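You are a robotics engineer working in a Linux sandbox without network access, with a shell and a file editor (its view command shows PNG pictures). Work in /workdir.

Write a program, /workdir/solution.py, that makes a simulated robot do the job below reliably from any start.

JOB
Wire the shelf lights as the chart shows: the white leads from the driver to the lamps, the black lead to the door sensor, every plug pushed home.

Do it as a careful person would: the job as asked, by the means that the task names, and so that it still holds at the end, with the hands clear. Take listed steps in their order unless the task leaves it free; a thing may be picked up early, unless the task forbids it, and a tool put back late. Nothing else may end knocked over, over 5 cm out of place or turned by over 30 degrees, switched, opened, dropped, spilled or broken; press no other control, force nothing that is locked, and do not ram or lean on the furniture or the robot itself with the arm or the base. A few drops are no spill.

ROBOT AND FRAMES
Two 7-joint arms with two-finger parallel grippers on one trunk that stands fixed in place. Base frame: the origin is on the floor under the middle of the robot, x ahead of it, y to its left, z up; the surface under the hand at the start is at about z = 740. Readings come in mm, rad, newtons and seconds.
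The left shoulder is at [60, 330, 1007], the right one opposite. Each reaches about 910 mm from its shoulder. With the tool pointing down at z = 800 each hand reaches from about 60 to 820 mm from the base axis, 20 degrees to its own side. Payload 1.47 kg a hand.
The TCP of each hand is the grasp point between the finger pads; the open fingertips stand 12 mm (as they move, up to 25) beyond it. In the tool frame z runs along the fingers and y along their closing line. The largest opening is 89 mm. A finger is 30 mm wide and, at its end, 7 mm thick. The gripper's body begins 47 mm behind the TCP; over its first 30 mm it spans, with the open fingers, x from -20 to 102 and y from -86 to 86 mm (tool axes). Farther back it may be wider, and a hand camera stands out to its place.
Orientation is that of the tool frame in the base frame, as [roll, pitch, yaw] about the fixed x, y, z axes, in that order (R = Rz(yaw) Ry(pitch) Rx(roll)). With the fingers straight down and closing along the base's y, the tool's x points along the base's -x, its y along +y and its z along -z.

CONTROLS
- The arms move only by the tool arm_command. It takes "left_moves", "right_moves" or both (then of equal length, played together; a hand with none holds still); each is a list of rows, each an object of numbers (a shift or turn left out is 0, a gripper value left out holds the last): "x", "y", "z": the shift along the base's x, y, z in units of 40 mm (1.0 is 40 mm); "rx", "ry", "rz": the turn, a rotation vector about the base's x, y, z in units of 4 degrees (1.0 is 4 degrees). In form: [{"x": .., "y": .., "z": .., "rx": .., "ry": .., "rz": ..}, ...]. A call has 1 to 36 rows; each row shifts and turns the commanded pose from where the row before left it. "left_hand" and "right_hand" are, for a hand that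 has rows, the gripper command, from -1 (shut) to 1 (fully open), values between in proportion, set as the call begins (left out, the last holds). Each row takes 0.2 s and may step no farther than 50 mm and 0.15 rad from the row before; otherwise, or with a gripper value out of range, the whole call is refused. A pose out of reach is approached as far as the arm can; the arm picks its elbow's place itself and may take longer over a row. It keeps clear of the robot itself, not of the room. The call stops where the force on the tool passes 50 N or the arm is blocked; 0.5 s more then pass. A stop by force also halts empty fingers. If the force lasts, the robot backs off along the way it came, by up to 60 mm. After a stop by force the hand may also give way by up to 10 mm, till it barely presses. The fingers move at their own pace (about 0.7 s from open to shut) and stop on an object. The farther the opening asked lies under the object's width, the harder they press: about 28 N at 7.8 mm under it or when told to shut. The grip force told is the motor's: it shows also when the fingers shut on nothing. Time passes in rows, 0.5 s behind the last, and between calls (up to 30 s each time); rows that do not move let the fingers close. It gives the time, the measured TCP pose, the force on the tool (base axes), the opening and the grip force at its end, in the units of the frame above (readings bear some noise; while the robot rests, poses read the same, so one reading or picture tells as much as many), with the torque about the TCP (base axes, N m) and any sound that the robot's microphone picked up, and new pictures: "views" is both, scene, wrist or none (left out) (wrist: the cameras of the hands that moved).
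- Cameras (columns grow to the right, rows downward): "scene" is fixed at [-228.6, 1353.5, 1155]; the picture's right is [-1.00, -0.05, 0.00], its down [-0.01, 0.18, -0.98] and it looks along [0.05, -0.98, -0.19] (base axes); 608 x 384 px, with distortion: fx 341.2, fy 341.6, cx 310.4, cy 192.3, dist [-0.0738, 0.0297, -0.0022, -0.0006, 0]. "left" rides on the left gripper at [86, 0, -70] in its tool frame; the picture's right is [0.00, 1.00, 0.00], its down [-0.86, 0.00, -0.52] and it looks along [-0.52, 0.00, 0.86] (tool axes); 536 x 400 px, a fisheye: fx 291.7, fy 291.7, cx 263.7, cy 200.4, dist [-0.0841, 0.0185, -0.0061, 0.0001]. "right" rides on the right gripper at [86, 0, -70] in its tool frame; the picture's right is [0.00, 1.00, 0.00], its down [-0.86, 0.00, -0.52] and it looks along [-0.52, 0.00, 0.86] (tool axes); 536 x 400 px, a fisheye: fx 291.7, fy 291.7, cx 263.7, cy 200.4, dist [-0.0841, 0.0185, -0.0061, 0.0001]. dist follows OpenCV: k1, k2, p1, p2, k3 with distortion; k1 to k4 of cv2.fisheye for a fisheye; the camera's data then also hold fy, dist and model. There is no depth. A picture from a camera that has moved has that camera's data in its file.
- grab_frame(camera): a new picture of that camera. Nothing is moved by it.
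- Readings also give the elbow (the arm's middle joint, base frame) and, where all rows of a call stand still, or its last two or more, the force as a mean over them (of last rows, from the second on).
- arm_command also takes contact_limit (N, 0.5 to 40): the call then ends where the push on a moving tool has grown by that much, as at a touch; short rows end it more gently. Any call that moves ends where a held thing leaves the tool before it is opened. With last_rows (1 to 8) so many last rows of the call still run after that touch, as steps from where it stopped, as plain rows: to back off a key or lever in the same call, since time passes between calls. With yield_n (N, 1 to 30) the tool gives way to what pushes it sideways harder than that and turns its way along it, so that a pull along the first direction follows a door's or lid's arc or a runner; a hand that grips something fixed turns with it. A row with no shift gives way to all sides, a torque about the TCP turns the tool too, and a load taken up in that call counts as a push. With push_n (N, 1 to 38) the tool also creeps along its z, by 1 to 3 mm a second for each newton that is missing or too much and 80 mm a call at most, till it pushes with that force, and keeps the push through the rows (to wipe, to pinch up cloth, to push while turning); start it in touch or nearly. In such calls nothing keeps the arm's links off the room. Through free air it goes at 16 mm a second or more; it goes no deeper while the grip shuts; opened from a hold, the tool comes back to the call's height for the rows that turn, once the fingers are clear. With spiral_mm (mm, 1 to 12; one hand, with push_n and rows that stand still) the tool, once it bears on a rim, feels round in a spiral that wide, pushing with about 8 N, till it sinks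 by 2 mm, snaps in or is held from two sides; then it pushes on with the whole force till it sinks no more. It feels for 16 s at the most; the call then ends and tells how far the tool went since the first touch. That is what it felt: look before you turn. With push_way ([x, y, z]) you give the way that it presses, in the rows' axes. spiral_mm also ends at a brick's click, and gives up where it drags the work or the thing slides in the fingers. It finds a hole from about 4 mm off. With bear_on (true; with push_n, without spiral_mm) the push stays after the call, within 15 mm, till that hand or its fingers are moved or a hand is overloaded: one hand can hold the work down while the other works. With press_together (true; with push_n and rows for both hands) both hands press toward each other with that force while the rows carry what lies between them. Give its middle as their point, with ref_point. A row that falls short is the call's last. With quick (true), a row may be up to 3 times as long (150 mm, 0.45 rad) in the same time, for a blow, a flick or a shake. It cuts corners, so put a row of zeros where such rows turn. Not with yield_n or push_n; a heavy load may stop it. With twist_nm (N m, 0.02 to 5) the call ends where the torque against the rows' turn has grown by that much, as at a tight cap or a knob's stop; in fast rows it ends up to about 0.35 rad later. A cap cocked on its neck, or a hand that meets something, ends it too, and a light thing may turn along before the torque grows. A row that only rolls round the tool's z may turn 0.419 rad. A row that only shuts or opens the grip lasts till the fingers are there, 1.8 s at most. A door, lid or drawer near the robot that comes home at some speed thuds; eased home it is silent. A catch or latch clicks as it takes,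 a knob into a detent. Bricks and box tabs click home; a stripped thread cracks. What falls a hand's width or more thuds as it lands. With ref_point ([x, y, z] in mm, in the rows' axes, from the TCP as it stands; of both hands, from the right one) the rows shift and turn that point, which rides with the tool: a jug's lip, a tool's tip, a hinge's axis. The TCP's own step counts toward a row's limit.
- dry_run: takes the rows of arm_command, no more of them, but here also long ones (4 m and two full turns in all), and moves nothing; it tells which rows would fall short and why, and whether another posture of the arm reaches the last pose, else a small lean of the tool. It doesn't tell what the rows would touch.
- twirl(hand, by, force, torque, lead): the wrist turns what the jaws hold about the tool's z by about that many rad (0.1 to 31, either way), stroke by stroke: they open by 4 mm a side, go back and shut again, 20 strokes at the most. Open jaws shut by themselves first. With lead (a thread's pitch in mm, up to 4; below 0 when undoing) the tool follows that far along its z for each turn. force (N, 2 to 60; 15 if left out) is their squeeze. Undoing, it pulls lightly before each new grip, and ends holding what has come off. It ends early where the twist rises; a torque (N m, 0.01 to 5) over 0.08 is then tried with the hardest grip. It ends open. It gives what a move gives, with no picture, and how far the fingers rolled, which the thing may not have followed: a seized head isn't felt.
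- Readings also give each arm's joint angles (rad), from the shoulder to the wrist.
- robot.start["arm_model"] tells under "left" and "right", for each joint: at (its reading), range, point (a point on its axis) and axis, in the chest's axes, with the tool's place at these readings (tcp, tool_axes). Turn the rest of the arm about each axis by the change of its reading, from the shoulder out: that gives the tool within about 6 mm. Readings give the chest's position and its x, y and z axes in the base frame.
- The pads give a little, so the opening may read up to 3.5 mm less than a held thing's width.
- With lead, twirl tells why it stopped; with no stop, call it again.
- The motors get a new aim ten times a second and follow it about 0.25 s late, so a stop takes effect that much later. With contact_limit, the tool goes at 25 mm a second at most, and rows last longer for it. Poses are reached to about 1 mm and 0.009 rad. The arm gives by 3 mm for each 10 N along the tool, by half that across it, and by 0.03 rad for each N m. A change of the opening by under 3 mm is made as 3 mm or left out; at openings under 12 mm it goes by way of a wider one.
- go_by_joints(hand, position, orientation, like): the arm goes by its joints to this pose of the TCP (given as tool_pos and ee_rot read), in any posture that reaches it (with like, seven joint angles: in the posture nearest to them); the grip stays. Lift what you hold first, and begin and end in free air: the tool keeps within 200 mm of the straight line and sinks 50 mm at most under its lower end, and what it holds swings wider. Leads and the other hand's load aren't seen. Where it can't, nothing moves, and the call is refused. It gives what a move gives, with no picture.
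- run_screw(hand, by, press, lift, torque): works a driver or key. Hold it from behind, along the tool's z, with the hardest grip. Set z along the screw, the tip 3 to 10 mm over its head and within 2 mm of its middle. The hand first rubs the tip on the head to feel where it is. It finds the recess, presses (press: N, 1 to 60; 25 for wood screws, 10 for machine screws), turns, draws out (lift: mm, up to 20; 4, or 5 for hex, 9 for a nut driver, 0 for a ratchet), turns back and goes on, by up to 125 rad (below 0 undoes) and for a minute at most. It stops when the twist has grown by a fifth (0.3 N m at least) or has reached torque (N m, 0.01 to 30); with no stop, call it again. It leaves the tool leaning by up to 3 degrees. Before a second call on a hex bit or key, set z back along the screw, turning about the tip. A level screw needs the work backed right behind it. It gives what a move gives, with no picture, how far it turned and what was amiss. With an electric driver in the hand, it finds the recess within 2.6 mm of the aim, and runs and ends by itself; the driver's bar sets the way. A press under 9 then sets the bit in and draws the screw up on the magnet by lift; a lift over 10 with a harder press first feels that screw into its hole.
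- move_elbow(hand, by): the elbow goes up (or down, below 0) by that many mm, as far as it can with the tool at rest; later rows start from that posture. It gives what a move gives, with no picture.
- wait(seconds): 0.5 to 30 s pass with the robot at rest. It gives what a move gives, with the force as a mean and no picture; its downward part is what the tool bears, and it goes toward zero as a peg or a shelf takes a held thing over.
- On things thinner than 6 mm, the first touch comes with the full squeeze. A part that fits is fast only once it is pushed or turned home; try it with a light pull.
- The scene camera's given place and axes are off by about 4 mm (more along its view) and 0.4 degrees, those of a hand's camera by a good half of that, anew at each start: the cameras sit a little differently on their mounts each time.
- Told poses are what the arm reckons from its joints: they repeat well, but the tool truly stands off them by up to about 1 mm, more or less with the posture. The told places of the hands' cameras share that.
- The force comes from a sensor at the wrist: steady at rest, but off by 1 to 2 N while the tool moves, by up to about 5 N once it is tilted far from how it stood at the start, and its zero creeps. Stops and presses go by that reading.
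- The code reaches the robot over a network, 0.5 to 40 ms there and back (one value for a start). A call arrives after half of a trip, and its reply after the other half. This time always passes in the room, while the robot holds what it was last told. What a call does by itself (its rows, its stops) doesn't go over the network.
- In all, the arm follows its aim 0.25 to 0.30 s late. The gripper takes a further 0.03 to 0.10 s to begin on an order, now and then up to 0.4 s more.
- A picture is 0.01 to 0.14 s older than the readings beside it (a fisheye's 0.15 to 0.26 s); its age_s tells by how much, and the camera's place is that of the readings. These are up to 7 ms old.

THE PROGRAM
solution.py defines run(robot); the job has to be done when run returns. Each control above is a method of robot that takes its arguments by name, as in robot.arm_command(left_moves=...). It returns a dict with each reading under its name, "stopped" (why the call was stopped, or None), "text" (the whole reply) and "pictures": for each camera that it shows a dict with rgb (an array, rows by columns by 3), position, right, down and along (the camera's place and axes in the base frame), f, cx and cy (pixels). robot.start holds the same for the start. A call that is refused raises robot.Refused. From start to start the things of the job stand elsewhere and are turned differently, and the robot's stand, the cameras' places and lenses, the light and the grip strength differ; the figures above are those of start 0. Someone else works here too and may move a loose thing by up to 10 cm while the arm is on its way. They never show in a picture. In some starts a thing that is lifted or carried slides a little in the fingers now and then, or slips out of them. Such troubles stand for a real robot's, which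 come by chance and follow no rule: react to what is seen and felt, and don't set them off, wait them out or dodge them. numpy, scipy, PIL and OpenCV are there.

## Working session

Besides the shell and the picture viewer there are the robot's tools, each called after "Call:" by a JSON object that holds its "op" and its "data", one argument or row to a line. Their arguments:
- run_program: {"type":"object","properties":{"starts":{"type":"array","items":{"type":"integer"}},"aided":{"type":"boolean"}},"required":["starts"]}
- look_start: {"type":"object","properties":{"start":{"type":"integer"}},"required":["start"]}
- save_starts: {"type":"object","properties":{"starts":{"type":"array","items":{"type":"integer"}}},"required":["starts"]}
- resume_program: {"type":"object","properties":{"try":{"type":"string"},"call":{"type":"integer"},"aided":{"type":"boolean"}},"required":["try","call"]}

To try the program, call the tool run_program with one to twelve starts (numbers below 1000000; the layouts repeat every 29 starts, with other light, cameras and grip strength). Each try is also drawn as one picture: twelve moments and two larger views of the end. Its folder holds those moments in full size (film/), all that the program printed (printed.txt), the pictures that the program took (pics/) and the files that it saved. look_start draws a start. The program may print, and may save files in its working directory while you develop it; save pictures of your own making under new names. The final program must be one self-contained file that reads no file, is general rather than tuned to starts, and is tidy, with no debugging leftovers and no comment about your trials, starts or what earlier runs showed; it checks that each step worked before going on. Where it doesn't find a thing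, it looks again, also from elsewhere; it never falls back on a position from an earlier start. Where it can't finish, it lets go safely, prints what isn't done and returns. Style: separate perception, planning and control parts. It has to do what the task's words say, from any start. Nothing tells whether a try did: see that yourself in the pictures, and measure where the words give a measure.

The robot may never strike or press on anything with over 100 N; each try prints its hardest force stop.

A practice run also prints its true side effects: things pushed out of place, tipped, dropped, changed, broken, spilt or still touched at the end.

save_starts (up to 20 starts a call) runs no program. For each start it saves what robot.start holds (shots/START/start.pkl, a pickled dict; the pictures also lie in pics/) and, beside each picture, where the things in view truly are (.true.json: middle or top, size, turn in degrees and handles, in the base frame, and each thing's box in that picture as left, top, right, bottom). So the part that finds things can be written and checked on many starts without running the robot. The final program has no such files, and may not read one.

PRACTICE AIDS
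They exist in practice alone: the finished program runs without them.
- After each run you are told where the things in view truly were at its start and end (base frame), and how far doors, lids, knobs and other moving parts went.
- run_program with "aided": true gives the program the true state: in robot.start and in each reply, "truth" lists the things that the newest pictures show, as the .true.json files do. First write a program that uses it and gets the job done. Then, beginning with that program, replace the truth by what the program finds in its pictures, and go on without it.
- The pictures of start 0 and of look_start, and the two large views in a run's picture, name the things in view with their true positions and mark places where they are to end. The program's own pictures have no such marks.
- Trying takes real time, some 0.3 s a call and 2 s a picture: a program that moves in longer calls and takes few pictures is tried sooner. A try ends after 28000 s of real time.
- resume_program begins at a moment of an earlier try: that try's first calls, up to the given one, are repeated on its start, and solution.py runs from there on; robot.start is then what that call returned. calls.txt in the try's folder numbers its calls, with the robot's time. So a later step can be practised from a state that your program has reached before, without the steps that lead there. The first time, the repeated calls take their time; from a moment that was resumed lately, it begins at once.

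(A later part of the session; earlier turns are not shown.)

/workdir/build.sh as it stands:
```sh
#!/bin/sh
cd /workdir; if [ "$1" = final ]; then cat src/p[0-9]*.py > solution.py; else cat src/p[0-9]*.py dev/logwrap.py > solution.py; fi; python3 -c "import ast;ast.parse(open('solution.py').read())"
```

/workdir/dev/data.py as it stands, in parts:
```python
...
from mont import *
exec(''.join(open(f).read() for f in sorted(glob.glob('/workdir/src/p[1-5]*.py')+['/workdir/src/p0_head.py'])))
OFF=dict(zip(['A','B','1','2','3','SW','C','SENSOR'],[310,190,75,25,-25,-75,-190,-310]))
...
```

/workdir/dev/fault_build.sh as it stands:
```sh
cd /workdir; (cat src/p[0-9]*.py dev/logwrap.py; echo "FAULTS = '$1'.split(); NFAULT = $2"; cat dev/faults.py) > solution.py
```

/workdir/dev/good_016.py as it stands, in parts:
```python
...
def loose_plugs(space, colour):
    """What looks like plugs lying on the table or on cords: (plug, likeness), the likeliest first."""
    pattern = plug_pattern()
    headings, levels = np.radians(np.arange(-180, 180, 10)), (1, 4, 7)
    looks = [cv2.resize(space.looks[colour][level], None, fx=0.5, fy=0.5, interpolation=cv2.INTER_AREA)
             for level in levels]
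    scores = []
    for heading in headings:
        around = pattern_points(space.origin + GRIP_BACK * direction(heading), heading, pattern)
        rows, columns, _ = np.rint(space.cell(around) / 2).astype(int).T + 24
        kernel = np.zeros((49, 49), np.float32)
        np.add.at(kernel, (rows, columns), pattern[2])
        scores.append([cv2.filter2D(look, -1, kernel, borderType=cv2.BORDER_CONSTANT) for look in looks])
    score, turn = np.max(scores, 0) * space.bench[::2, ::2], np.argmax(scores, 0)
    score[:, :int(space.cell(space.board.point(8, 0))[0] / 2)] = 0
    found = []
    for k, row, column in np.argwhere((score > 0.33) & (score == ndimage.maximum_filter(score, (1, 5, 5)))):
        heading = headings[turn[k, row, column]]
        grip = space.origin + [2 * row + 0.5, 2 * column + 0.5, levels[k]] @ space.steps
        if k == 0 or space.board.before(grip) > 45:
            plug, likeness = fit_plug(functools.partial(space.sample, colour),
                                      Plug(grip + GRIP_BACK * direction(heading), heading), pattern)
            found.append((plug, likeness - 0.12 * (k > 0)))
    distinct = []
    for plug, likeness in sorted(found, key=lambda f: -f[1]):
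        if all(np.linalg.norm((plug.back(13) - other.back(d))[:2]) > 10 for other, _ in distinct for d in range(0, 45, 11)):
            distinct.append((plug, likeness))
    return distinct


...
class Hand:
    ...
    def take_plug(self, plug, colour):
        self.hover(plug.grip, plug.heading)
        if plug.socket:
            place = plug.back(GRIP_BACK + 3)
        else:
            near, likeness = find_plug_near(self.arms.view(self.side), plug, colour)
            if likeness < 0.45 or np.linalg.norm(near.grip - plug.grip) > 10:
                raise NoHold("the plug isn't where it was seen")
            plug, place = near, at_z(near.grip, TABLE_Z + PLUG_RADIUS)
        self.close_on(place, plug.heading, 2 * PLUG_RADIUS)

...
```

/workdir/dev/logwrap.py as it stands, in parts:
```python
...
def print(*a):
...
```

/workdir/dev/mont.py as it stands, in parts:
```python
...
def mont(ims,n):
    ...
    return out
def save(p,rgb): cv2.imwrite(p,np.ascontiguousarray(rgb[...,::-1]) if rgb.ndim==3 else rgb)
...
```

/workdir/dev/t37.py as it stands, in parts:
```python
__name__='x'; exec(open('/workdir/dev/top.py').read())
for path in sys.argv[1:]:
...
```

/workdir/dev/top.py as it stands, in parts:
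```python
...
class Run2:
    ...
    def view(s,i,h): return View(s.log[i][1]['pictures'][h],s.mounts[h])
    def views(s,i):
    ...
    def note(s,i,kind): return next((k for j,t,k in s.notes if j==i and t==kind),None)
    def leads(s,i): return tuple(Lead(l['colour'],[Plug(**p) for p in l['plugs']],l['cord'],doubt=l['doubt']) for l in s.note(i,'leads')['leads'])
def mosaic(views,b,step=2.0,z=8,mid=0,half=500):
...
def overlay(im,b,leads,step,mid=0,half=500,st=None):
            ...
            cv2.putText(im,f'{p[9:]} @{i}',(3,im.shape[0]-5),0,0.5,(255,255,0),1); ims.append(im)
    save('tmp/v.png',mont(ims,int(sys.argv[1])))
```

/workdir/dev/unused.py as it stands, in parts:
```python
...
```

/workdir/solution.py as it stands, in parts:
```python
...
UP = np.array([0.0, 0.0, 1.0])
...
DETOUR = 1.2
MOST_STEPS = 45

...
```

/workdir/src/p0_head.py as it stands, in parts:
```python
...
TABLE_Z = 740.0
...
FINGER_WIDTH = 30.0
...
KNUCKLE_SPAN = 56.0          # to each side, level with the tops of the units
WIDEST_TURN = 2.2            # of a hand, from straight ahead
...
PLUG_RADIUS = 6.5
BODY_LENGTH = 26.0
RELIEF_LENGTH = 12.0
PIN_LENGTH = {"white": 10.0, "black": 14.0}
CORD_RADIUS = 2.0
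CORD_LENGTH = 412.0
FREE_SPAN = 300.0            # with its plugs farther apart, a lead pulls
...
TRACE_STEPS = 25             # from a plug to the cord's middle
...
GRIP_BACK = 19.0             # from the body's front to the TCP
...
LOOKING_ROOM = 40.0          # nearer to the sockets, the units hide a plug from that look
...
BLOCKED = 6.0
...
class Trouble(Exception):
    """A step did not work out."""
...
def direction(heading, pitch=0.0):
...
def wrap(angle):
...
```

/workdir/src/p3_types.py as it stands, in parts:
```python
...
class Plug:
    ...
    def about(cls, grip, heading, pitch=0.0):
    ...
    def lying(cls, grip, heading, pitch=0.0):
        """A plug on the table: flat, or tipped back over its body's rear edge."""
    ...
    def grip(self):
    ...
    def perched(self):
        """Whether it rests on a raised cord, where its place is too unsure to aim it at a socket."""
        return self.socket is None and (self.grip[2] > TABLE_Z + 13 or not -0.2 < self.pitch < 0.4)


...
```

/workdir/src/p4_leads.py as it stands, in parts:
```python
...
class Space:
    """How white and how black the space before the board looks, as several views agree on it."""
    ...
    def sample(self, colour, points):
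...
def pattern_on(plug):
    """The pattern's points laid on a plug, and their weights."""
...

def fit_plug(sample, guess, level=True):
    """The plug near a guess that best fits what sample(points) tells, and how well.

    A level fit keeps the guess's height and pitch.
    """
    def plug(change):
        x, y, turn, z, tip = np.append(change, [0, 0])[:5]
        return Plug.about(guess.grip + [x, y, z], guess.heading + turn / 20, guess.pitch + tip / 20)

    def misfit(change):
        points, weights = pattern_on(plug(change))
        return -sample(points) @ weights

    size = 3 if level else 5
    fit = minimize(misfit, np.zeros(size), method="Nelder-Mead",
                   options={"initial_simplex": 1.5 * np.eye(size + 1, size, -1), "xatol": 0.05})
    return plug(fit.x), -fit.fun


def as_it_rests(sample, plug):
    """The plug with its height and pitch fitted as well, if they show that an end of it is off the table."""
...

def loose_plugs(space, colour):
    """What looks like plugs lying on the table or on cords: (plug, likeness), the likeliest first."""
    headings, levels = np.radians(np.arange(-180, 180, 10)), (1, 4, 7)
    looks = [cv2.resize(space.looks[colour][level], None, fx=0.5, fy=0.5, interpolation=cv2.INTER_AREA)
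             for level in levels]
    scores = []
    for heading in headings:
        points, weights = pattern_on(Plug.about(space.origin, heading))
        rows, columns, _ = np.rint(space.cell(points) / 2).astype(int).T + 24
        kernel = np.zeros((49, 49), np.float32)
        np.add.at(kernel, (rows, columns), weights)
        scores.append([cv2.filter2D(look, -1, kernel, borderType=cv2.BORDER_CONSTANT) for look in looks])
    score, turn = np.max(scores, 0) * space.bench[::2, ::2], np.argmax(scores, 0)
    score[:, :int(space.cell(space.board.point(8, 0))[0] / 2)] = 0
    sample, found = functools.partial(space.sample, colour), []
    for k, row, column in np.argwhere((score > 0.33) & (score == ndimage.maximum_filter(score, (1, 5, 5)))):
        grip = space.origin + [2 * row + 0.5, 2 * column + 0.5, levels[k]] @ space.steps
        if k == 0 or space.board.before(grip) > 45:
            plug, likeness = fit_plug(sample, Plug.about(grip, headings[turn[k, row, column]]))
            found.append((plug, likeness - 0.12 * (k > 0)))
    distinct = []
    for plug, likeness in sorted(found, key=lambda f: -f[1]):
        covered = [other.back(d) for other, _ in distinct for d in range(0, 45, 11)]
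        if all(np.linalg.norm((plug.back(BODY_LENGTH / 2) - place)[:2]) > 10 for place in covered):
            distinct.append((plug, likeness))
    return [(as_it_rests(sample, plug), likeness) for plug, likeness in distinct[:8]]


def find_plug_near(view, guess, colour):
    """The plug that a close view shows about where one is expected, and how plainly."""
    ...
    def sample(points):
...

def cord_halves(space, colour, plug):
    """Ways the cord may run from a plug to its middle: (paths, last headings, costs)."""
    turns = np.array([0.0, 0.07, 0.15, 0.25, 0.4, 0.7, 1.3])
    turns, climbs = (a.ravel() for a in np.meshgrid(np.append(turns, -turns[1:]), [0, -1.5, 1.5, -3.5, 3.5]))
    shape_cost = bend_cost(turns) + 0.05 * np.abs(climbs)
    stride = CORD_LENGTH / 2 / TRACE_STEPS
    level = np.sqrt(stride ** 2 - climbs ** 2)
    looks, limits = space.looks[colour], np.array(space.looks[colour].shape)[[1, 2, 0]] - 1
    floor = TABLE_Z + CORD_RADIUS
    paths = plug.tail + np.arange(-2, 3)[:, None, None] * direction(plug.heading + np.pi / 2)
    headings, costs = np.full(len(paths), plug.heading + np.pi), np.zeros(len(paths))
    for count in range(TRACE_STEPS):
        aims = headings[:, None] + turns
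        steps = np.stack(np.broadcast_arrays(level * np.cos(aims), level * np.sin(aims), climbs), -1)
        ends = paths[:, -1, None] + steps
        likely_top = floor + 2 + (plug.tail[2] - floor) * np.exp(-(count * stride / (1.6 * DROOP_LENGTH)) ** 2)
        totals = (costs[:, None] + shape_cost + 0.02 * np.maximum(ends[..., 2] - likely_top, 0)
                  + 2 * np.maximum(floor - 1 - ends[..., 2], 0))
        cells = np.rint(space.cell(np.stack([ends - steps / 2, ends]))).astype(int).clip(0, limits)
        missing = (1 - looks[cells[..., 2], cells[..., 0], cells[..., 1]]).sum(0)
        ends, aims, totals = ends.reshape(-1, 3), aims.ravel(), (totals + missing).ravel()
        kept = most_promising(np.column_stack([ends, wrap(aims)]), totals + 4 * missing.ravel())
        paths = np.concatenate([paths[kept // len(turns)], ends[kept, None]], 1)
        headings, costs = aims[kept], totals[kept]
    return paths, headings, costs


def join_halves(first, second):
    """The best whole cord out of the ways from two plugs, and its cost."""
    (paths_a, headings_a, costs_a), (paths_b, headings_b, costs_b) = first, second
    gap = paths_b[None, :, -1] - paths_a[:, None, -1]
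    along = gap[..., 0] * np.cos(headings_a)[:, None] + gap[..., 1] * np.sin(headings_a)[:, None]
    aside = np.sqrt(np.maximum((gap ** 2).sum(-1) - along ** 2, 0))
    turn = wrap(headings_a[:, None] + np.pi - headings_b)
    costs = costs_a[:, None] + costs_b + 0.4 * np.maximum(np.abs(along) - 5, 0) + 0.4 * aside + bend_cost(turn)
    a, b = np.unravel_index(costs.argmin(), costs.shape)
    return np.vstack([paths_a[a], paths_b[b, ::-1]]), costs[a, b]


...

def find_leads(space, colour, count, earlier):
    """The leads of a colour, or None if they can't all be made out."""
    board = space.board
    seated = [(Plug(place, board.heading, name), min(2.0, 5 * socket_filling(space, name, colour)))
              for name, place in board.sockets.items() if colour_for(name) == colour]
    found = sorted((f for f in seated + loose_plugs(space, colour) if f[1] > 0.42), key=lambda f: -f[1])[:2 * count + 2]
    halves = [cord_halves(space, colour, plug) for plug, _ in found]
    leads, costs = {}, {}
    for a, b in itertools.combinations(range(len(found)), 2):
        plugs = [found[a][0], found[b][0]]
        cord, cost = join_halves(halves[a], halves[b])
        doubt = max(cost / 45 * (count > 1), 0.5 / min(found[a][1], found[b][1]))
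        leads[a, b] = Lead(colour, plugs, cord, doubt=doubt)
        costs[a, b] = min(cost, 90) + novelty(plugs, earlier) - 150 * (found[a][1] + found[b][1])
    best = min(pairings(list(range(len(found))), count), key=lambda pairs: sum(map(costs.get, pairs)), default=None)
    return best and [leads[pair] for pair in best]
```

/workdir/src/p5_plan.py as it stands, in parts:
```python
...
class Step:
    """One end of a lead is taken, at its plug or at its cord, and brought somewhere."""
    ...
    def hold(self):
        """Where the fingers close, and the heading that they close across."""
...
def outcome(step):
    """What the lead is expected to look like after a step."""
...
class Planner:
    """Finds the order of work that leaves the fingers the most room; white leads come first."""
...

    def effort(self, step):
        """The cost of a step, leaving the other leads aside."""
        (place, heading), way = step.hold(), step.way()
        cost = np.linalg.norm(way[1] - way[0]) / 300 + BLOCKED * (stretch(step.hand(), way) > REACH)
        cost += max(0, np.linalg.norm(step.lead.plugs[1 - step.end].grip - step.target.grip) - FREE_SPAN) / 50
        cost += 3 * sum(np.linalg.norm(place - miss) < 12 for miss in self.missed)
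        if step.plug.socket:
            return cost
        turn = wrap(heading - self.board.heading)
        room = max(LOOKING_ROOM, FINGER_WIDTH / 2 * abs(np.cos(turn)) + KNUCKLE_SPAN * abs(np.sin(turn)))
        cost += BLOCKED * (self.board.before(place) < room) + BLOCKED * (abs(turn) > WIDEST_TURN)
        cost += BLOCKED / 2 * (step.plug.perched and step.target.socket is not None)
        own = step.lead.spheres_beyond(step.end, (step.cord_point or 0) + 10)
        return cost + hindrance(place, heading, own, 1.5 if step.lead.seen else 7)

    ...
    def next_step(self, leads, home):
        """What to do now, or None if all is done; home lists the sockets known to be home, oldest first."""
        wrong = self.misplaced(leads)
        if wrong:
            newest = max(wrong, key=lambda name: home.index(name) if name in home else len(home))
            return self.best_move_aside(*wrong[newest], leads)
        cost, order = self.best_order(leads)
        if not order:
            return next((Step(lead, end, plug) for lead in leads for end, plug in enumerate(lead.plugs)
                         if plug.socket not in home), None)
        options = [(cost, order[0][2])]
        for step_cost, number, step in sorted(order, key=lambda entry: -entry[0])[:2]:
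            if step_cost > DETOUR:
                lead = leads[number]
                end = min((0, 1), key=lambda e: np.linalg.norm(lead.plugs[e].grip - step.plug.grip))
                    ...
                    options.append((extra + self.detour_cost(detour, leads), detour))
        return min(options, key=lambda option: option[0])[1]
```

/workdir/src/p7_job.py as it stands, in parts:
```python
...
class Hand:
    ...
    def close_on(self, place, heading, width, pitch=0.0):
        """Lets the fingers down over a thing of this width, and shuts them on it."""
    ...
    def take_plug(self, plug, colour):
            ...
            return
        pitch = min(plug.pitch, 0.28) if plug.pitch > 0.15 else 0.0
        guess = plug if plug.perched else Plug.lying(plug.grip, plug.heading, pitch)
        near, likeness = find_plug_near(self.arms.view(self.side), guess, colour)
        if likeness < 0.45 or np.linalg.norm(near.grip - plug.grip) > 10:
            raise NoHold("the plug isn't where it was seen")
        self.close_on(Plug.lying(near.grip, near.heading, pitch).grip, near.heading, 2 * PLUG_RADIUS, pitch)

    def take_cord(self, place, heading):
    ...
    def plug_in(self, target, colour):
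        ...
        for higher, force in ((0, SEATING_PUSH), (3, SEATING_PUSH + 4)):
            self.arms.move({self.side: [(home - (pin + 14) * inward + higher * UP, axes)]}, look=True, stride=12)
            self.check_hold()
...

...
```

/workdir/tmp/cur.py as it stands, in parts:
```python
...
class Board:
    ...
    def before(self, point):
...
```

```bash
cd /workdir && python3 - <<'E'
def sub(p, *pairs):
    s=open(p).read()
    for a,b in pairs:
        assert s.count(a)==1,(p,a,s.count(a))
        s=s.replace(a,b)
    open(p,'w').write(s)
sub('src/p0_head.py',('CORD_RADIUS = 2.0\n','TIPPED_PITCH = 0.28          # of a plug that a kinked cord has tipped back onto its strain relief\nCORD_RADIUS = 2.0\n'))
sub('src/p3_types.py',('''self.socket is None and (self.grip[2] > TABLE_Z + 13 or not -0.2 < self.pitch < 0.4)''','''self.socket is None and self.grip[2] > TABLE_Z + 2 * PLUG_RADIUS'''))
s=open('src/p4_leads.py').read()
a=s.index('def fit_plug('); b=s.index('def loose_plugs(')
s=s[:a]+'''def fit_plug(sample, guess):
    """The plug near a guess, as high and as pitched, that best fits what sample(points) tells; and how well."""
    def plug(change):
        x, y, turn = change
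        return Plug.about(guess.grip + [x, y, 0], guess.heading + turn / 20, guess.pitch)

    def misfit(change):
        points, weights = pattern_on(plug(change))
        return -sample(points) @ weights

    fit = minimize(misfit, np.zeros(3), method="Nelder-Mead",
                   options={"initial_simplex": 1.5 * np.eye(4, 3, -1), "xatol": 0.05})
    return plug(fit.x), -fit.fun


'''+s[b:]
open('src/p4_leads.py','w').write(s)
sub('src/p4_leads.py',
('''        if k == 0 or space.board.before(grip) > 45:
            plug, likeness = fit_plug(sample, Plug.about(grip, headings[turn[k, row, column]]))
            found.append((plug, likeness - 0.12 * (k > 0)))
''','''        heading = headings[turn[k, row, column]]
        if k == 0:
            guesses = [(Plug.about(grip, heading), 0.0), (Plug.lying(grip, heading, TIPPED_PITCH), 0.03)]
        else:
            guesses = [(Plug.about(grip, heading), 0.12)] if space.board.before(grip) > 45 else []
        for guess, rarity in guesses:
            plug, likeness = fit_plug(sample, guess)
            found.append((plug, likeness - rarity))
'''),
('''    return [(as_it_rests(sample, plug), likeness) for plug, likeness in distinct[:8]]
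''','''    return distinct
'''),
('''def cord_halves(space, colour, plug):
    """Ways the cord may run from a plug to its middle: (paths, last headings, costs)."""''',
'''def cord_ways(space, colour, plug, halves=1):
    """Ways the cord may run from a plug, for half or all of its length: (paths, last headings, costs)."""'''),
('for count in range(TRACE_STEPS):','for count in range(halves * TRACE_STEPS):'),
('''def join_halves(''','''def far_plug(space, colour, plug):
    """Where the lead's other plug has to be, going by the cord alone."""
    paths, headings, costs = cord_ways(space, colour, plug, halves=2)
    tail, heading = paths[costs.argmin(), -1], headings[costs.argmin()]
    return Plug.lying(tail + (BODY_LENGTH + RELIEF_LENGTH - GRIP_BACK) * direction(heading), heading)


def join_halves('''),
('''def find_leads(space, colour, count, earlier):
    """The leads of a colour, or None if they can't all be made out."""
    board = space.board
''','''def possible_plugs(space, colour, count):
    """(plug, likeness) for what may be the plugs of so many leads; hidden ones are sought along the cords."""
    board = space.board
'''),
('''    found = sorted((f for f in seated + loose_plugs(space, colour) if f[1] > 0.42), key=lambda f: -f[1])[:2 * count + 2]
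    halves = [cord_halves(space, colour, plug) for plug, _ in found]
''','''    found = sorted((f for f in seated + loose_plugs(space, colour) if f[1] > 0.42), key=lambda f: -f[1])[:2 * count + 2]
    plain = [plug for plug, likeness in found if likeness > 0.6]
    if len(plain) < 2 * count:
        found += [(far, 0.4) for far in (far_plug(space, colour, plug) for plug in plain)
                  if all(np.linalg.norm((far.grip - plug.grip)[:2]) > 30 for plug in plain)]
    return found


def find_leads(space, colour, count, earlier):
    """The leads of a colour, or None if they can't all be made out."""
    found = possible_plugs(space, colour, count)
    halves = [cord_ways(space, colour, plug) for plug, _ in found]
'''))
sub('src/p5_plan.py',
('''    def effort(self, step):''','''    def has_room(self, step):
        """Whether the hand can take hold without meeting the units."""
        place, heading = step.hold()
        turn = heading - self.board.heading
        needed = FINGER_WIDTH / 2 * abs(np.cos(turn)) + KNUCKLE_SPAN * abs(np.sin(turn))
        return bool(step.plug.socket) or self.board.before(place) > needed

    def effort(self, step):'''),
('''        turn = wrap(heading - self.board.heading)
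        room = max(LOOKING_ROOM, FINGER_WIDTH / 2 * abs(np.cos(turn)) + KNUCKLE_SPAN * abs(np.sin(turn)))
        cost += BLOCKED * (self.board.before(place) < room) + BLOCKED * (abs(turn) > WIDEST_TURN)
''','''        cost += BLOCKED * (not self.has_room(step) or self.board.before(place) < LOOKING_ROOM)
        cost += BLOCKED * (abs(wrap(heading - self.board.heading)) > WIDEST_TURN)
'''),
('''        return min(options, key=lambda option: option[0])[1]
''','''        options = [option for option in options if self.has_room(option[1])]
        if not options:
            raise Trouble("the hands have no room to take the next plug")
        return min(options, key=lambda option: option[0])[1]
'''))
sub('src/p7_job.py',
('''        pitch = min(plug.pitch, 0.28) if plug.pitch > 0.15 else 0.0
        guess = plug if plug.perched else Plug.lying(plug.grip, plug.heading, pitch)
        near, likeness = find_plug_near(self.arms.view(self.side), guess, colour)
''','''        near, likeness = find_plug_near(self.arms.view(self.side), plug, colour)
'''),
('''        self.close_on(Plug.lying(near.grip, near.heading, pitch).grip, near.heading, 2 * PLUG_RADIUS, pitch)
''','''        self.close_on(Plug.lying(near.grip, near.heading, near.pitch).grip, near.heading, 2 * PLUG_RADIUS, near.pitch)
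'''))
E
./build.sh
cat > dev/t38.py <<'E'
__name__='x'; exec(open('/workdir/dev/top.py').read())
# re-run the lead finder on logged surveys; report differences from what the run found
ims=[]
for a in sys.argv[1:]:
    path,_,ks=a.partition(':'); R=Run2(path); b=R.board; prev=(); o=[]; T=0
    S=[int(x) for x in ks.split(',')] if ks else R.surveys[:14]
    for i in S:
        k=R.surveys.index(i); old=R.leads(i)
        prev=R.leads(R.surveys[k-1]) if k else ()
        st=R.note(R.surveys[k-1],'step') if k else None
        if st: prev=tuple(outcome(Step(l,st['end'],Plug(**st['target']))) if n==st['lead'] else l for n,l in enumerate(prev))
        t=time.time(); sp=Space(R.views(i),b)
        f=[find_leads(sp,c,n,[l for l in prev if l.colour==c]) for c,n in (('white',3),('black',1))]; T+=time.time()-t
        if not all(f): o.append(f'@{i}:None'); continue
        new=f[0]+f[1]; s=''
        for l in new:
            d=min(max(np.linalg.norm(p.grip-q.grip) for p,q in zip(l.plugs,pair)) for m in old for pair in (m.plugs,m.plugs[::-1]))
            if d>2.5 or any(p.pitch for p in l.plugs): s+=f'[{l.colour[0]} d{d:.0f} {"^" if any(p.pitch for p in l.plugs) else ""} {l.doubt:.1f}]'
        o.append(f'@{i}{s}' if s else '.')
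        if ks:
            im=mosaic(R.views(i)[:4],b,1.6); overlay(im,b,new,1.6)
            try:
                st=Planner(b,R.wiring).next_step(tuple(new),R.note(i,'leads')['home'])
                overlay(im,b,[],1.6,st=dict(hold=st.hold(),target=st.target.__dict__,plug=st.plug.__dict__))
            except Trouble as e: print(e)
            ims.append(im)
    print(path[5:],*o,round(T/len(S),1),flush=True)
if ims: save('tmp/v.png',mont(ims,2))
E
export OMP_NUM_THREADS=1; python3 dev/t38.py runs/018_start22:165,191,227,300 runs/018_start1:160 runs/018_start19:176
```

```text
018_start22 @165[b d161  1.2] @191[b d161  1.2] @227[b d161  1.2] @300[b d162  1.2] 6.4
018_start1 @160[b d12 ^ 0.9] 6.9
018_start19 @176[w d3 ^ 0.6] 6.1
```

View /workdir/tmp/v.png

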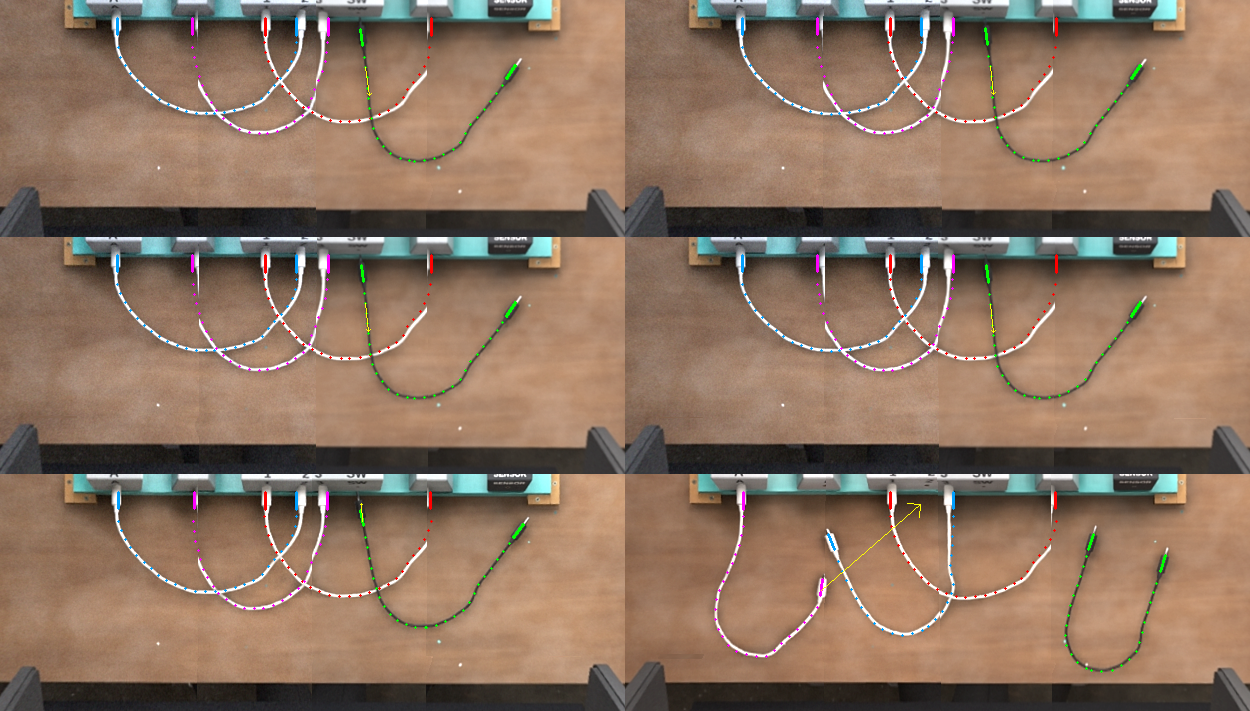

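```bash
cd /workdir && export OMP_NUM_THREADS=1; ls -d runs/016* runs/014* runs/017* runs/015* | timeout 570 xargs -P2 -n2 python3 dev/t38.py | sed 's/\( \.\)\+/ …/g'
```

```text
014_start58 … 6.0
014_start61 … 6.3
014_start60 … 6.0
014_start63 … 6.1
014_start64 … 5.5
014_start73 … 5.7
014_start72 … 5.7
014_start74 … 5.6
014_start75 … 5.3
014_start78 … 5.5
014_start76 … 5.6
014_start82 … 5.7
015_start0 … 5.8
015_start3 … 6.1
015_start12 … 5.4
015_start4 … 5.8
015_start8 … 5.4
016_start1008 … 5.7
```

```bash
cd /workdir && export OMP_NUM_THREADS=1; ls -d runs/016_start{2350,4711,83,84} runs/017* | timeout 570 xargs -P2 -n1 python3 dev/t38.py | sed 's/\( \.\)\+/ …/g'; sh dev/fault_build.sh "drop drop mouth wrong slide slideback pitchup pitchdown aim half" 5; sed -i 's/^MOST_STEPS = 45/MOST_STEPS = 26/' solution.py
```

```text
016_start4711 … 6.0
016_start2350 … 6.0
016_start84 … 5.9
016_start83 … 5.5
017_start1 … 5.7
017_start10 … @178[w d3 ^ 0.6] … 6.2
017_start19 … @75[w d2 ^ 0.5] @101[w d2 ^ 0.6] @129[w d2 ^ 0.6] @144[w d2 ^ 0.6] @153[w d2 ^ 0.6] @179[w d2 ^ 0.6] @205[w d2 ^ 0.6] @233[w d2 ^ 0.6] @259[w d2 ^ 0.6] @287[w d2 ^ 0.6] 5.9
017_start21 … 6.1
017_start22 … @75[b d131  1.2] @93[b d127  1.2] @108[b d125  1.2] … 5.8
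017_start7 … @100[w d2 ^ 0.6] @128[w d2 ^ 0.6] @156[w d2 ^ 0.6] @184[w d2 ^ 0.6] @212[w d2 ^ 0.6] @242[w d2 ^ 0.6] @272[w d2 ^ 0.6] @287[w d2 ^ 0.6] 5.9
```

Call:
{"op": "run_program", "data": {
  "starts": [19,22,10,21],
  "aided": true
}}

```text
start 19: the program ran to its end; ended at 503 s after 213 calls; force stops 0; side effects: none; picture: runs/019_start19/film.png
truly, at the start (base frame, mm): white lead middle [317.0, 9.0, 743.0]; white lead plug middle [451.0, 18.0, 746.0], turned -113.0 degrees; white lead plug middle [405.0, -93.0, 746.0], turned -113.0 degrees; white lead middle [361.0, 252.0, 743.0]; white lead plug middle [436.0, 364.0, 746.0], turned -60.0 degrees; white lead plug middle [495.0, 259.0, 746.0], turned -60.0 degrees; white lead middle [341.0, 161.0, 744.0]; white lead plug middle [463.0, 216.0, 747.0], turned -91.0 degrees; white lead plug middle [462.0, 96.0, 746.0], turned -94.0 degrees; black lead middle [338.0, -217.0, 743.0]; black lead plug middle [472.0, -195.0, 746.0], turned -107.0 degrees; black lead plug middle [438.0, -310.0, 746.0], turned -107.0 degrees
truly, at the end (base frame, mm): white lead middle [433.0, -5.0, 761.0]; white lead plug middle [536.0, 125.0, 783.0], turned -90.0 degrees; white lead plug middle [536.0, -140.0, 783.0], turned -90.0 degrees; white lead middle [439.0, 213.0, 768.0]; white lead plug middle [536.0, 360.0, 783.0], turned -90.0 degrees; white lead plug middle [536.0, 75.0, 783.0], turned -89.0 degrees; white lead middle [425.0, 131.0, 759.0]; white lead plug middle [536.0, 240.0, 783.0], turned -90.0 degrees; white lead plug middle [536.0, 25.0, 783.0], turned -90.0 degrees; black lead middle [428.0, -141.0, 760.0]; black lead plug middle [538.0, -25.0, 783.0], turned -90.0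 degrees; black lead plug middle [538.0, -260.0, 783.0], turned -90.0 degrees; wiring chart middle [797.0, 131.0, 873.0], turned -94.0 degrees
@18 FAULT drop 3
@29 Looking again: the plug has slipped
@50 FAULT half 3
@68 FAULT pitchdown 2
@127 FAULT drop A
@138 Looking again: the plug has slipped
@213 All leads are wired as the chart shows, and every plug is home.

start 22: the program ran to its end; ended at 535 s after 215 calls; force stops 0; side effects: none; picture: runs/019_start22/film.png
truly, at the start (base frame, mm): white lead middle [347.0, -162.0, 743.0]; white lead plug middle [431.0, -57.0, 746.0], turned -65.0 degrees; white lead plug middle [482.0, -166.0, 746.0], turned -65.0 degrees; white lead middle [309.0, 199.0, 743.0]; white lead plug middle [423.0, 290.0, 746.0], turned -76.0 degrees; white lead plug middle [426.0, 171.0, 747.0], turned -66.0 degrees; white lead middle [330.0, 75.0, 744.0]; white lead plug middle [462.0, 106.0, 746.0], turned -98.0 degrees; white lead plug middle [433.0, -9.0, 746.0], turned -105.0 degrees; black lead middle [332.0, -340.0, 743.0]; black lead plug middle [439.0, -255.0, 746.0], turned -78.0 degrees; black lead plug middle [465.0, -372.0, 746.0], turned -78.0 degrees; wiring chart middle [788.0, 22.0, 873.0], turned -83.0 degrees
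truly, at the end (base frame, mm): white lead middle [433.0, -108.0, 759.0]; white lead plug middle [536.0, 25.0, 783.0], turned -90.0 degrees; white lead plug middle [536.0, -240.0, 783.0], turned -90.0 degrees; white lead middle [438.0, 116.0, 761.0]; white lead plug middle [536.0, 260.0, 783.0], turned -90.0 degrees; white lead plug middle [536.0, -25.0, 783.0], turned -89.0 degrees; white lead middle [425.0, 32.0, 760.0]; white lead plug middle [536.0, 140.0, 783.0], turned -90.0 degrees; white lead plug middle [536.0, -75.0, 783.0], turned -90.0 degrees; black lead middle [428.0, -242.0, 760.0]; black lead plug middle [538.0, -125.0, 783.0], turned -90.0 degrees; black lead plug middle [538.0, -360.0, 783.0], turned -90.0 degrees; wiring chart middle [788.0, 22.0, 873.0], turned -83.0 degrees
@28 FAULT half 1
@46 FAULT slide 3
@75 FAULT slideback A
@104 FAULT aim B
@145 FAULT mouth SW
@157 Looking again: the plug has slipped
@215 All leads are wired as the chart shows, and every plug is home.

start 10: the program ran to its end; ended at 558 s after 236 calls; force stops 0; side effects: none; picture: runs/019_start10/film.png
truly, at the start (base frame, mm): white lead middle [404.0, -72.0, 743.0]; white lead plug middle [539.0, -75.0, 746.0], turned -118.0 degrees; white lead plug middle [483.0, -181.0, 746.0], turned -118.0 degrees; white lead middle [406.0, 283.0, 743.0]; white lead plug middle [491.0, 388.0, 746.0], turned -65.0 degrees; white lead plug middle [541.0, 279.0, 746.0], turned -65.0 degrees; white lead middle [361.0, -8.0, 743.0]; white lead plug middle [489.0, 35.0, 746.0], turned -98.0 degrees; white lead plug middle [472.0, -84.0, 746.0], turned -99.0 degrees; black lead middle [312.0, -216.0, 741.0]; black lead plug middle [415.0, -126.0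, 747.0], turned -77.0 degrees; black lead plug middle [445.0, -244.0, 746.0], turned -76.0 degrees
truly, at the end (base frame, mm): white lead middle [483.0, -58.0, 760.0]; white lead plug middle [586.0, 75.0, 783.0], turned -90.0 degrees; white lead plug middle [586.0, -190.0, 783.0], turned -90.0 degrees; white lead middle [486.0, 168.0, 764.0]; white lead plug middle [586.0, 310.0, 783.0], turned -90.0 degrees; white lead plug middle [586.0, 25.0, 783.0], turned -90.0 degrees; white lead middle [475.0, 83.0, 758.0]; white lead plug middle [586.0, 190.0, 783.0], turned -90.0 degrees; white lead plug middle [586.0, -25.0, 783.0], turned -90.0 degrees; black lead middle [478.0, -191.0, 760.0]; black lead plug middle [588.0, -75.0, 783.0], turned -90.0 degrees; black lead plug middle [588.0, -310.0, 783.0], turned -90.0 degrees; wiring chart middle [841.0, -54.0, 873.0], turned -86.0 degrees
@8 FAULT pitchup B
@47 FAULT mouth 1
@59 Looking again: the plug has slipped
@89 FAULT wrong 2
@130 FAULT drop C
@141 Looking again: the plug has slipped
@186 FAULT aim A
@236 All leads are wired as the chart shows, and every plug is home.

start 21: the program ran to its end; ended at 538 s after 223 calls; force stops 0; side effects: none; picture: runs/019_start21/film.png
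truly, at the start (base frame, mm): white lead middle [345.0, -60.0, 743.0]; white lead plug middle [478.0, -40.0, 746.0], turned -108.0 degrees; white lead plug middle [441.0, -154.0, 746.0], turned -108.0 degrees; white lead middle [302.0, 285.0, 743.0]; white lead plug middle [437.0, 312.0, 746.0], turned -106.0 degrees; white lead plug middle [392.0, 178.0, 746.0], turned -113.0 degrees; white lead middle [348.0, 181.0, 743.0]; white lead plug middle [480.0, 177.0, 746.0], turned -115.0 degrees; white lead plug middle [441.0, 106.0, 746.0], turned -96.0 degrees; black lead middle [330.0, -314.0, 743.0]; black lead plug middle [462.0, -277.0, 746.0], turned -100.0 degrees; black lead plug middle [441.0, -395.0, 746.0], turned -100.0 degrees
truly, at the end (base frame, mm): white lead middle [433.0, -57.0, 759.0]; white lead plug middle [536.0, 75.0, 783.0], turned -90.0 degrees; white lead plug middle [536.0, -190.0, 783.0], turned -90.0 degrees; white lead middle [438.0, 167.0, 761.0]; white lead plug middle [536.0, 310.0, 783.0], turned -90.0 degrees; white lead plug middle [536.0, 25.0, 783.0], turned -90.0 degrees; white lead middle [425.0, 84.0, 760.0]; white lead plug middle [536.0, 190.0, 783.0], turned -90.0 degrees; white lead plug middle [536.0, -25.0, 783.0], turned -90.0 degrees; black lead middle [428.0, -191.0, 760.0]; black lead plug middle [538.0, -75.0, 783.0], turned -90.0 degrees; black lead plug middle [538.0, -310.0, 783.0], turned -90.0 degrees
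@8 FAULT drop C
@19 Looking again: the plug has slipped
@40 FAULT slideback 1
@63 FAULT mouth 2
@75 Looking again: the plug has slipped
@120 FAULT aim B
@161 FAULT drop A
@172 Looking again: the plug has slipped
@223 All leads are wired as the chart shows, and every plug is home.
```

```bash
cd /workdir; export OMP_NUM_THREADS=1; python3 dev/t38.py runs/017_start22:75,108; cp tmp/v.png tmp/v1.png; python3 dev/top.py 2 1.6 017_start22:75,108; python3 -c "
import cv2,numpy as np
cv2.imwrite('tmp/v.png',np.vstack([cv2.imread('tmp/v1.png'),cv2.imread('tmp/v.png')]))"; python3 dev/steps.py runs/019_start19 runs/019_start22 | cut -c1-170
```

```text
017_start22 @75[b d131  1.2] @108[b d125  1.2] 5.9
== runs/019_start19
@8 d0.6 l [103,-30]-23° >[46,113] c0.5 n1/1.0 z767 w12.9 
@18 d0.6 l [92,46]-4° >3 c0.4 !FAULT drop 3 n2/1.0 !Looking again: the plug has slipped z766 w12.9 
@35 d0.6 l [64,110]8° >1 c0.2 n2/1.0 z766 w12.9 | t29.7 p27.0(1s,1°) p19.6(2s,1°) *snap 
@50 d0.6 l [57,-5]-11° >3 c0.2 !FAULT half 3 n2/1.1 z766 w12.9 | t28.9 p26.7(1s,0°) p25.0(1s,0°) p19.1(2s,1°) *snap 
@68 d0.6 l [57,207]30° >2 c0.8 !FAULT pitchdown 2 n3/1.0 z769 w12.9 | t28.7 p28.0(1s,0°) S26.3(17s,1°) | t28.5 p26.5(1s,1°) p16.4(2s,2°) S15.0(17s,-3°) p14.5(2s,-2°) 
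@96 d0.6 l [59,246]13°^16 >2 c0.8 n3/0.9 z770 w12.9 | t23.7 p21.7(1s,1°) p14.5(2s,1°) *snap 
@112 d0.6 l [85,168]18° >B c0.3 n2/1.0 z766 w12.9 | t29.3 p26.9(1s,1°) p19.3(2s,2°) *snap 
@127 d0.6 l [116,298]62° >A c0.4 !FAULT drop A n2/0.9 !Looking again: the plug has slipped z766 w12.9 
@144 d0.6 l [73,277]50° >A c0.2 n3/1.0 z766 w12.9 | t30.0 p27.6(1s,-0°) p19.4(2s,1°) *snap 
@159 d0.6 r [145,-137]-62° >C c0.5 n3/1.0 z766 w12.9 | t29.7 p27.6(1s,0°) p20.5(2s,1°) *snap 
@174 d0.6 r [84,-243]-17° >SW c0.7 n2/1.0 z766 w12.9 | t34.1 p28.5(1s,0°) p20.9(2s,1°) *snap 
@189 d0.6 r [117,-353]-53° >SENSOR c0.4 n3/1.0 z766 w12.9 | t34.0 p31.0(1s,0°) p20.6(2s,1°) *snap 
@204 d0.4 l 2-0° >2 c0.0 z803 w12.9 p21.9(2s,1°) 
@213 d0.4 !All leads are wired as the chart shows, and every plug is home. 
== runs/019_start22
@8 d0.7 r [118,-206]11° >[141,-201] c0.1 n3/1.0 z766 w12.7 
@18 d0.7 r [120,45]-16° >[92,-66] c0.4 n4/1.0 z766 w12.7 
@28 d0.7 l [122,-7]22° >1 c0.5 !FAULT half 1 n2/1.0 z766 w12.7 | t28.0 p26.4(1s,1°) p24.3(1s,1°) p18.6(2s,1°) *snap 
@46 d0.7 r [122,-44]-47° >3 c0.4 !FAULT slide 3 n4/1.0 z769 w12.7 | t23.4 p23.1(1s,0°) S14.4(4s,0°) *snap 
@60 d0.7 r [68,-115]-16° >C c0.3 n3/1.0 z766 w12.7 | t29.5 p27.6(1s,0°) p20.4(2s,1°) *snap 
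@75 d0.7 l [131,338]23° >A c0.4 !FAULT slideback A n2/1.0 z769 w12.7 | t33.7 p33.6(1s,1°) S23.0(3s,3°) *snap 
@89 d0.7 l [112,196]44° >2 c1.1 n4/1.0 z766 w12.7 | t30.8 p28.7(1s,0°) p20.7(2s,1°) *snap 
@104 d0.6 l [65,163]38° >B c0.2 !FAULT aim B n4/1.0 z766 w12.7 | t30.9 p30.5(1s,0°) S30.4(17s,1°) | t30.7 p30.3(1s,1°) S30.2(17s,1°) 
@130 d0.6 l [62,165]15° >B c0.2 n3/1.0 z766 w12.7 | t28.2 p26.8(1s,1°) p19.2(2s,1°) *snap 
@145 d0.6 r [157,-204]13° >SW c0.6 !FAULT mouth SW n2/1.0 !Looking again: the plug has slipped z766 w12.7 | t33.8 
@167 d1.2 r [76,-88]7° ~3>[60,-87] c0.2 z766 w2.9 
@176 d0.6 r [77,-86]7° >SW c0.2 n2/1.0 z766 w12.7 | t32.3 p27.9(1s,0°) p19.9(2s,1°) *snap 
@191 d0.6 r [89,-315]-36° >SENSOR c0.3 n2/1.0 z766 w12.7 | t33.7 p31.0(1s,0°) p19.4(2s,1°) *snap 
@206 d0.5 r 30° >3 c0.0 z802 w12.7 p20.8(2s,1°) 
@215 d0.6 !All leads are wired as the chart shows, and every plug is home. 
```

View /workdir/tmp/v.png

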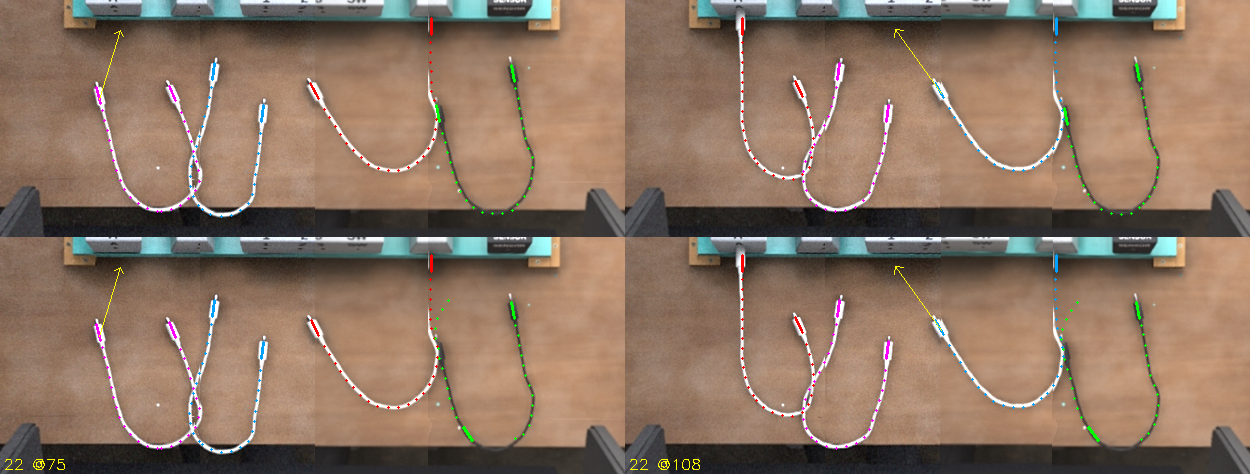

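```bash
cd /workdir && python3 - <<'E'
def sub(p, *pairs):
    s=open(p).read()
    for a,b in pairs:
        assert s.count(a)==1,(p,a,s.count(a))
        s=s.replace(a,b)
    open(p,'w').write(s)
# the picture before the socket is not used by anything
sub('src/p7_job.py',("higher * UP, axes)]}, look=True, stride=12)","higher * UP, axes)]}, stride=12)"))
E
grep -n "look=True" src/*.py; cp solution.py dev/fault_019.py; ./build.sh final; python3 dev/unused.py; wc solution.py; tail -c 300 solution.py | cat -A | tail -5
```

```text
src/p7_job.py:9:              dict.fromkeys(SIDES, FULL_OPENING), look=True)
src/p7_job.py:18:                       for side in SIDES}, look=True)
src/p7_job.py:95:                       {self.side: PICK_OPENING}, look=True)
unused: []
long lines []
 1374  8004 66478 solution.py
    except Exception as error:$
        arms.get_clear()$
        print(f"Stopped: {error}. Not done or not checked: {', '.join(job.undone()) or 'the last look'}.")$
    else:$
        print("All leads are wired as the chart shows, and every plug is home.")$
```

```bash
cd /workdir && cp solution.py dev/final_020.py && python3 -c "print([s%29 for s in (117,149,181,211,242,272,303,338,369,399,429,462)])"
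```

```text
[1, 4, 7, 8, 10, 11, 13, 19, 21, 22, 23, 27]
```

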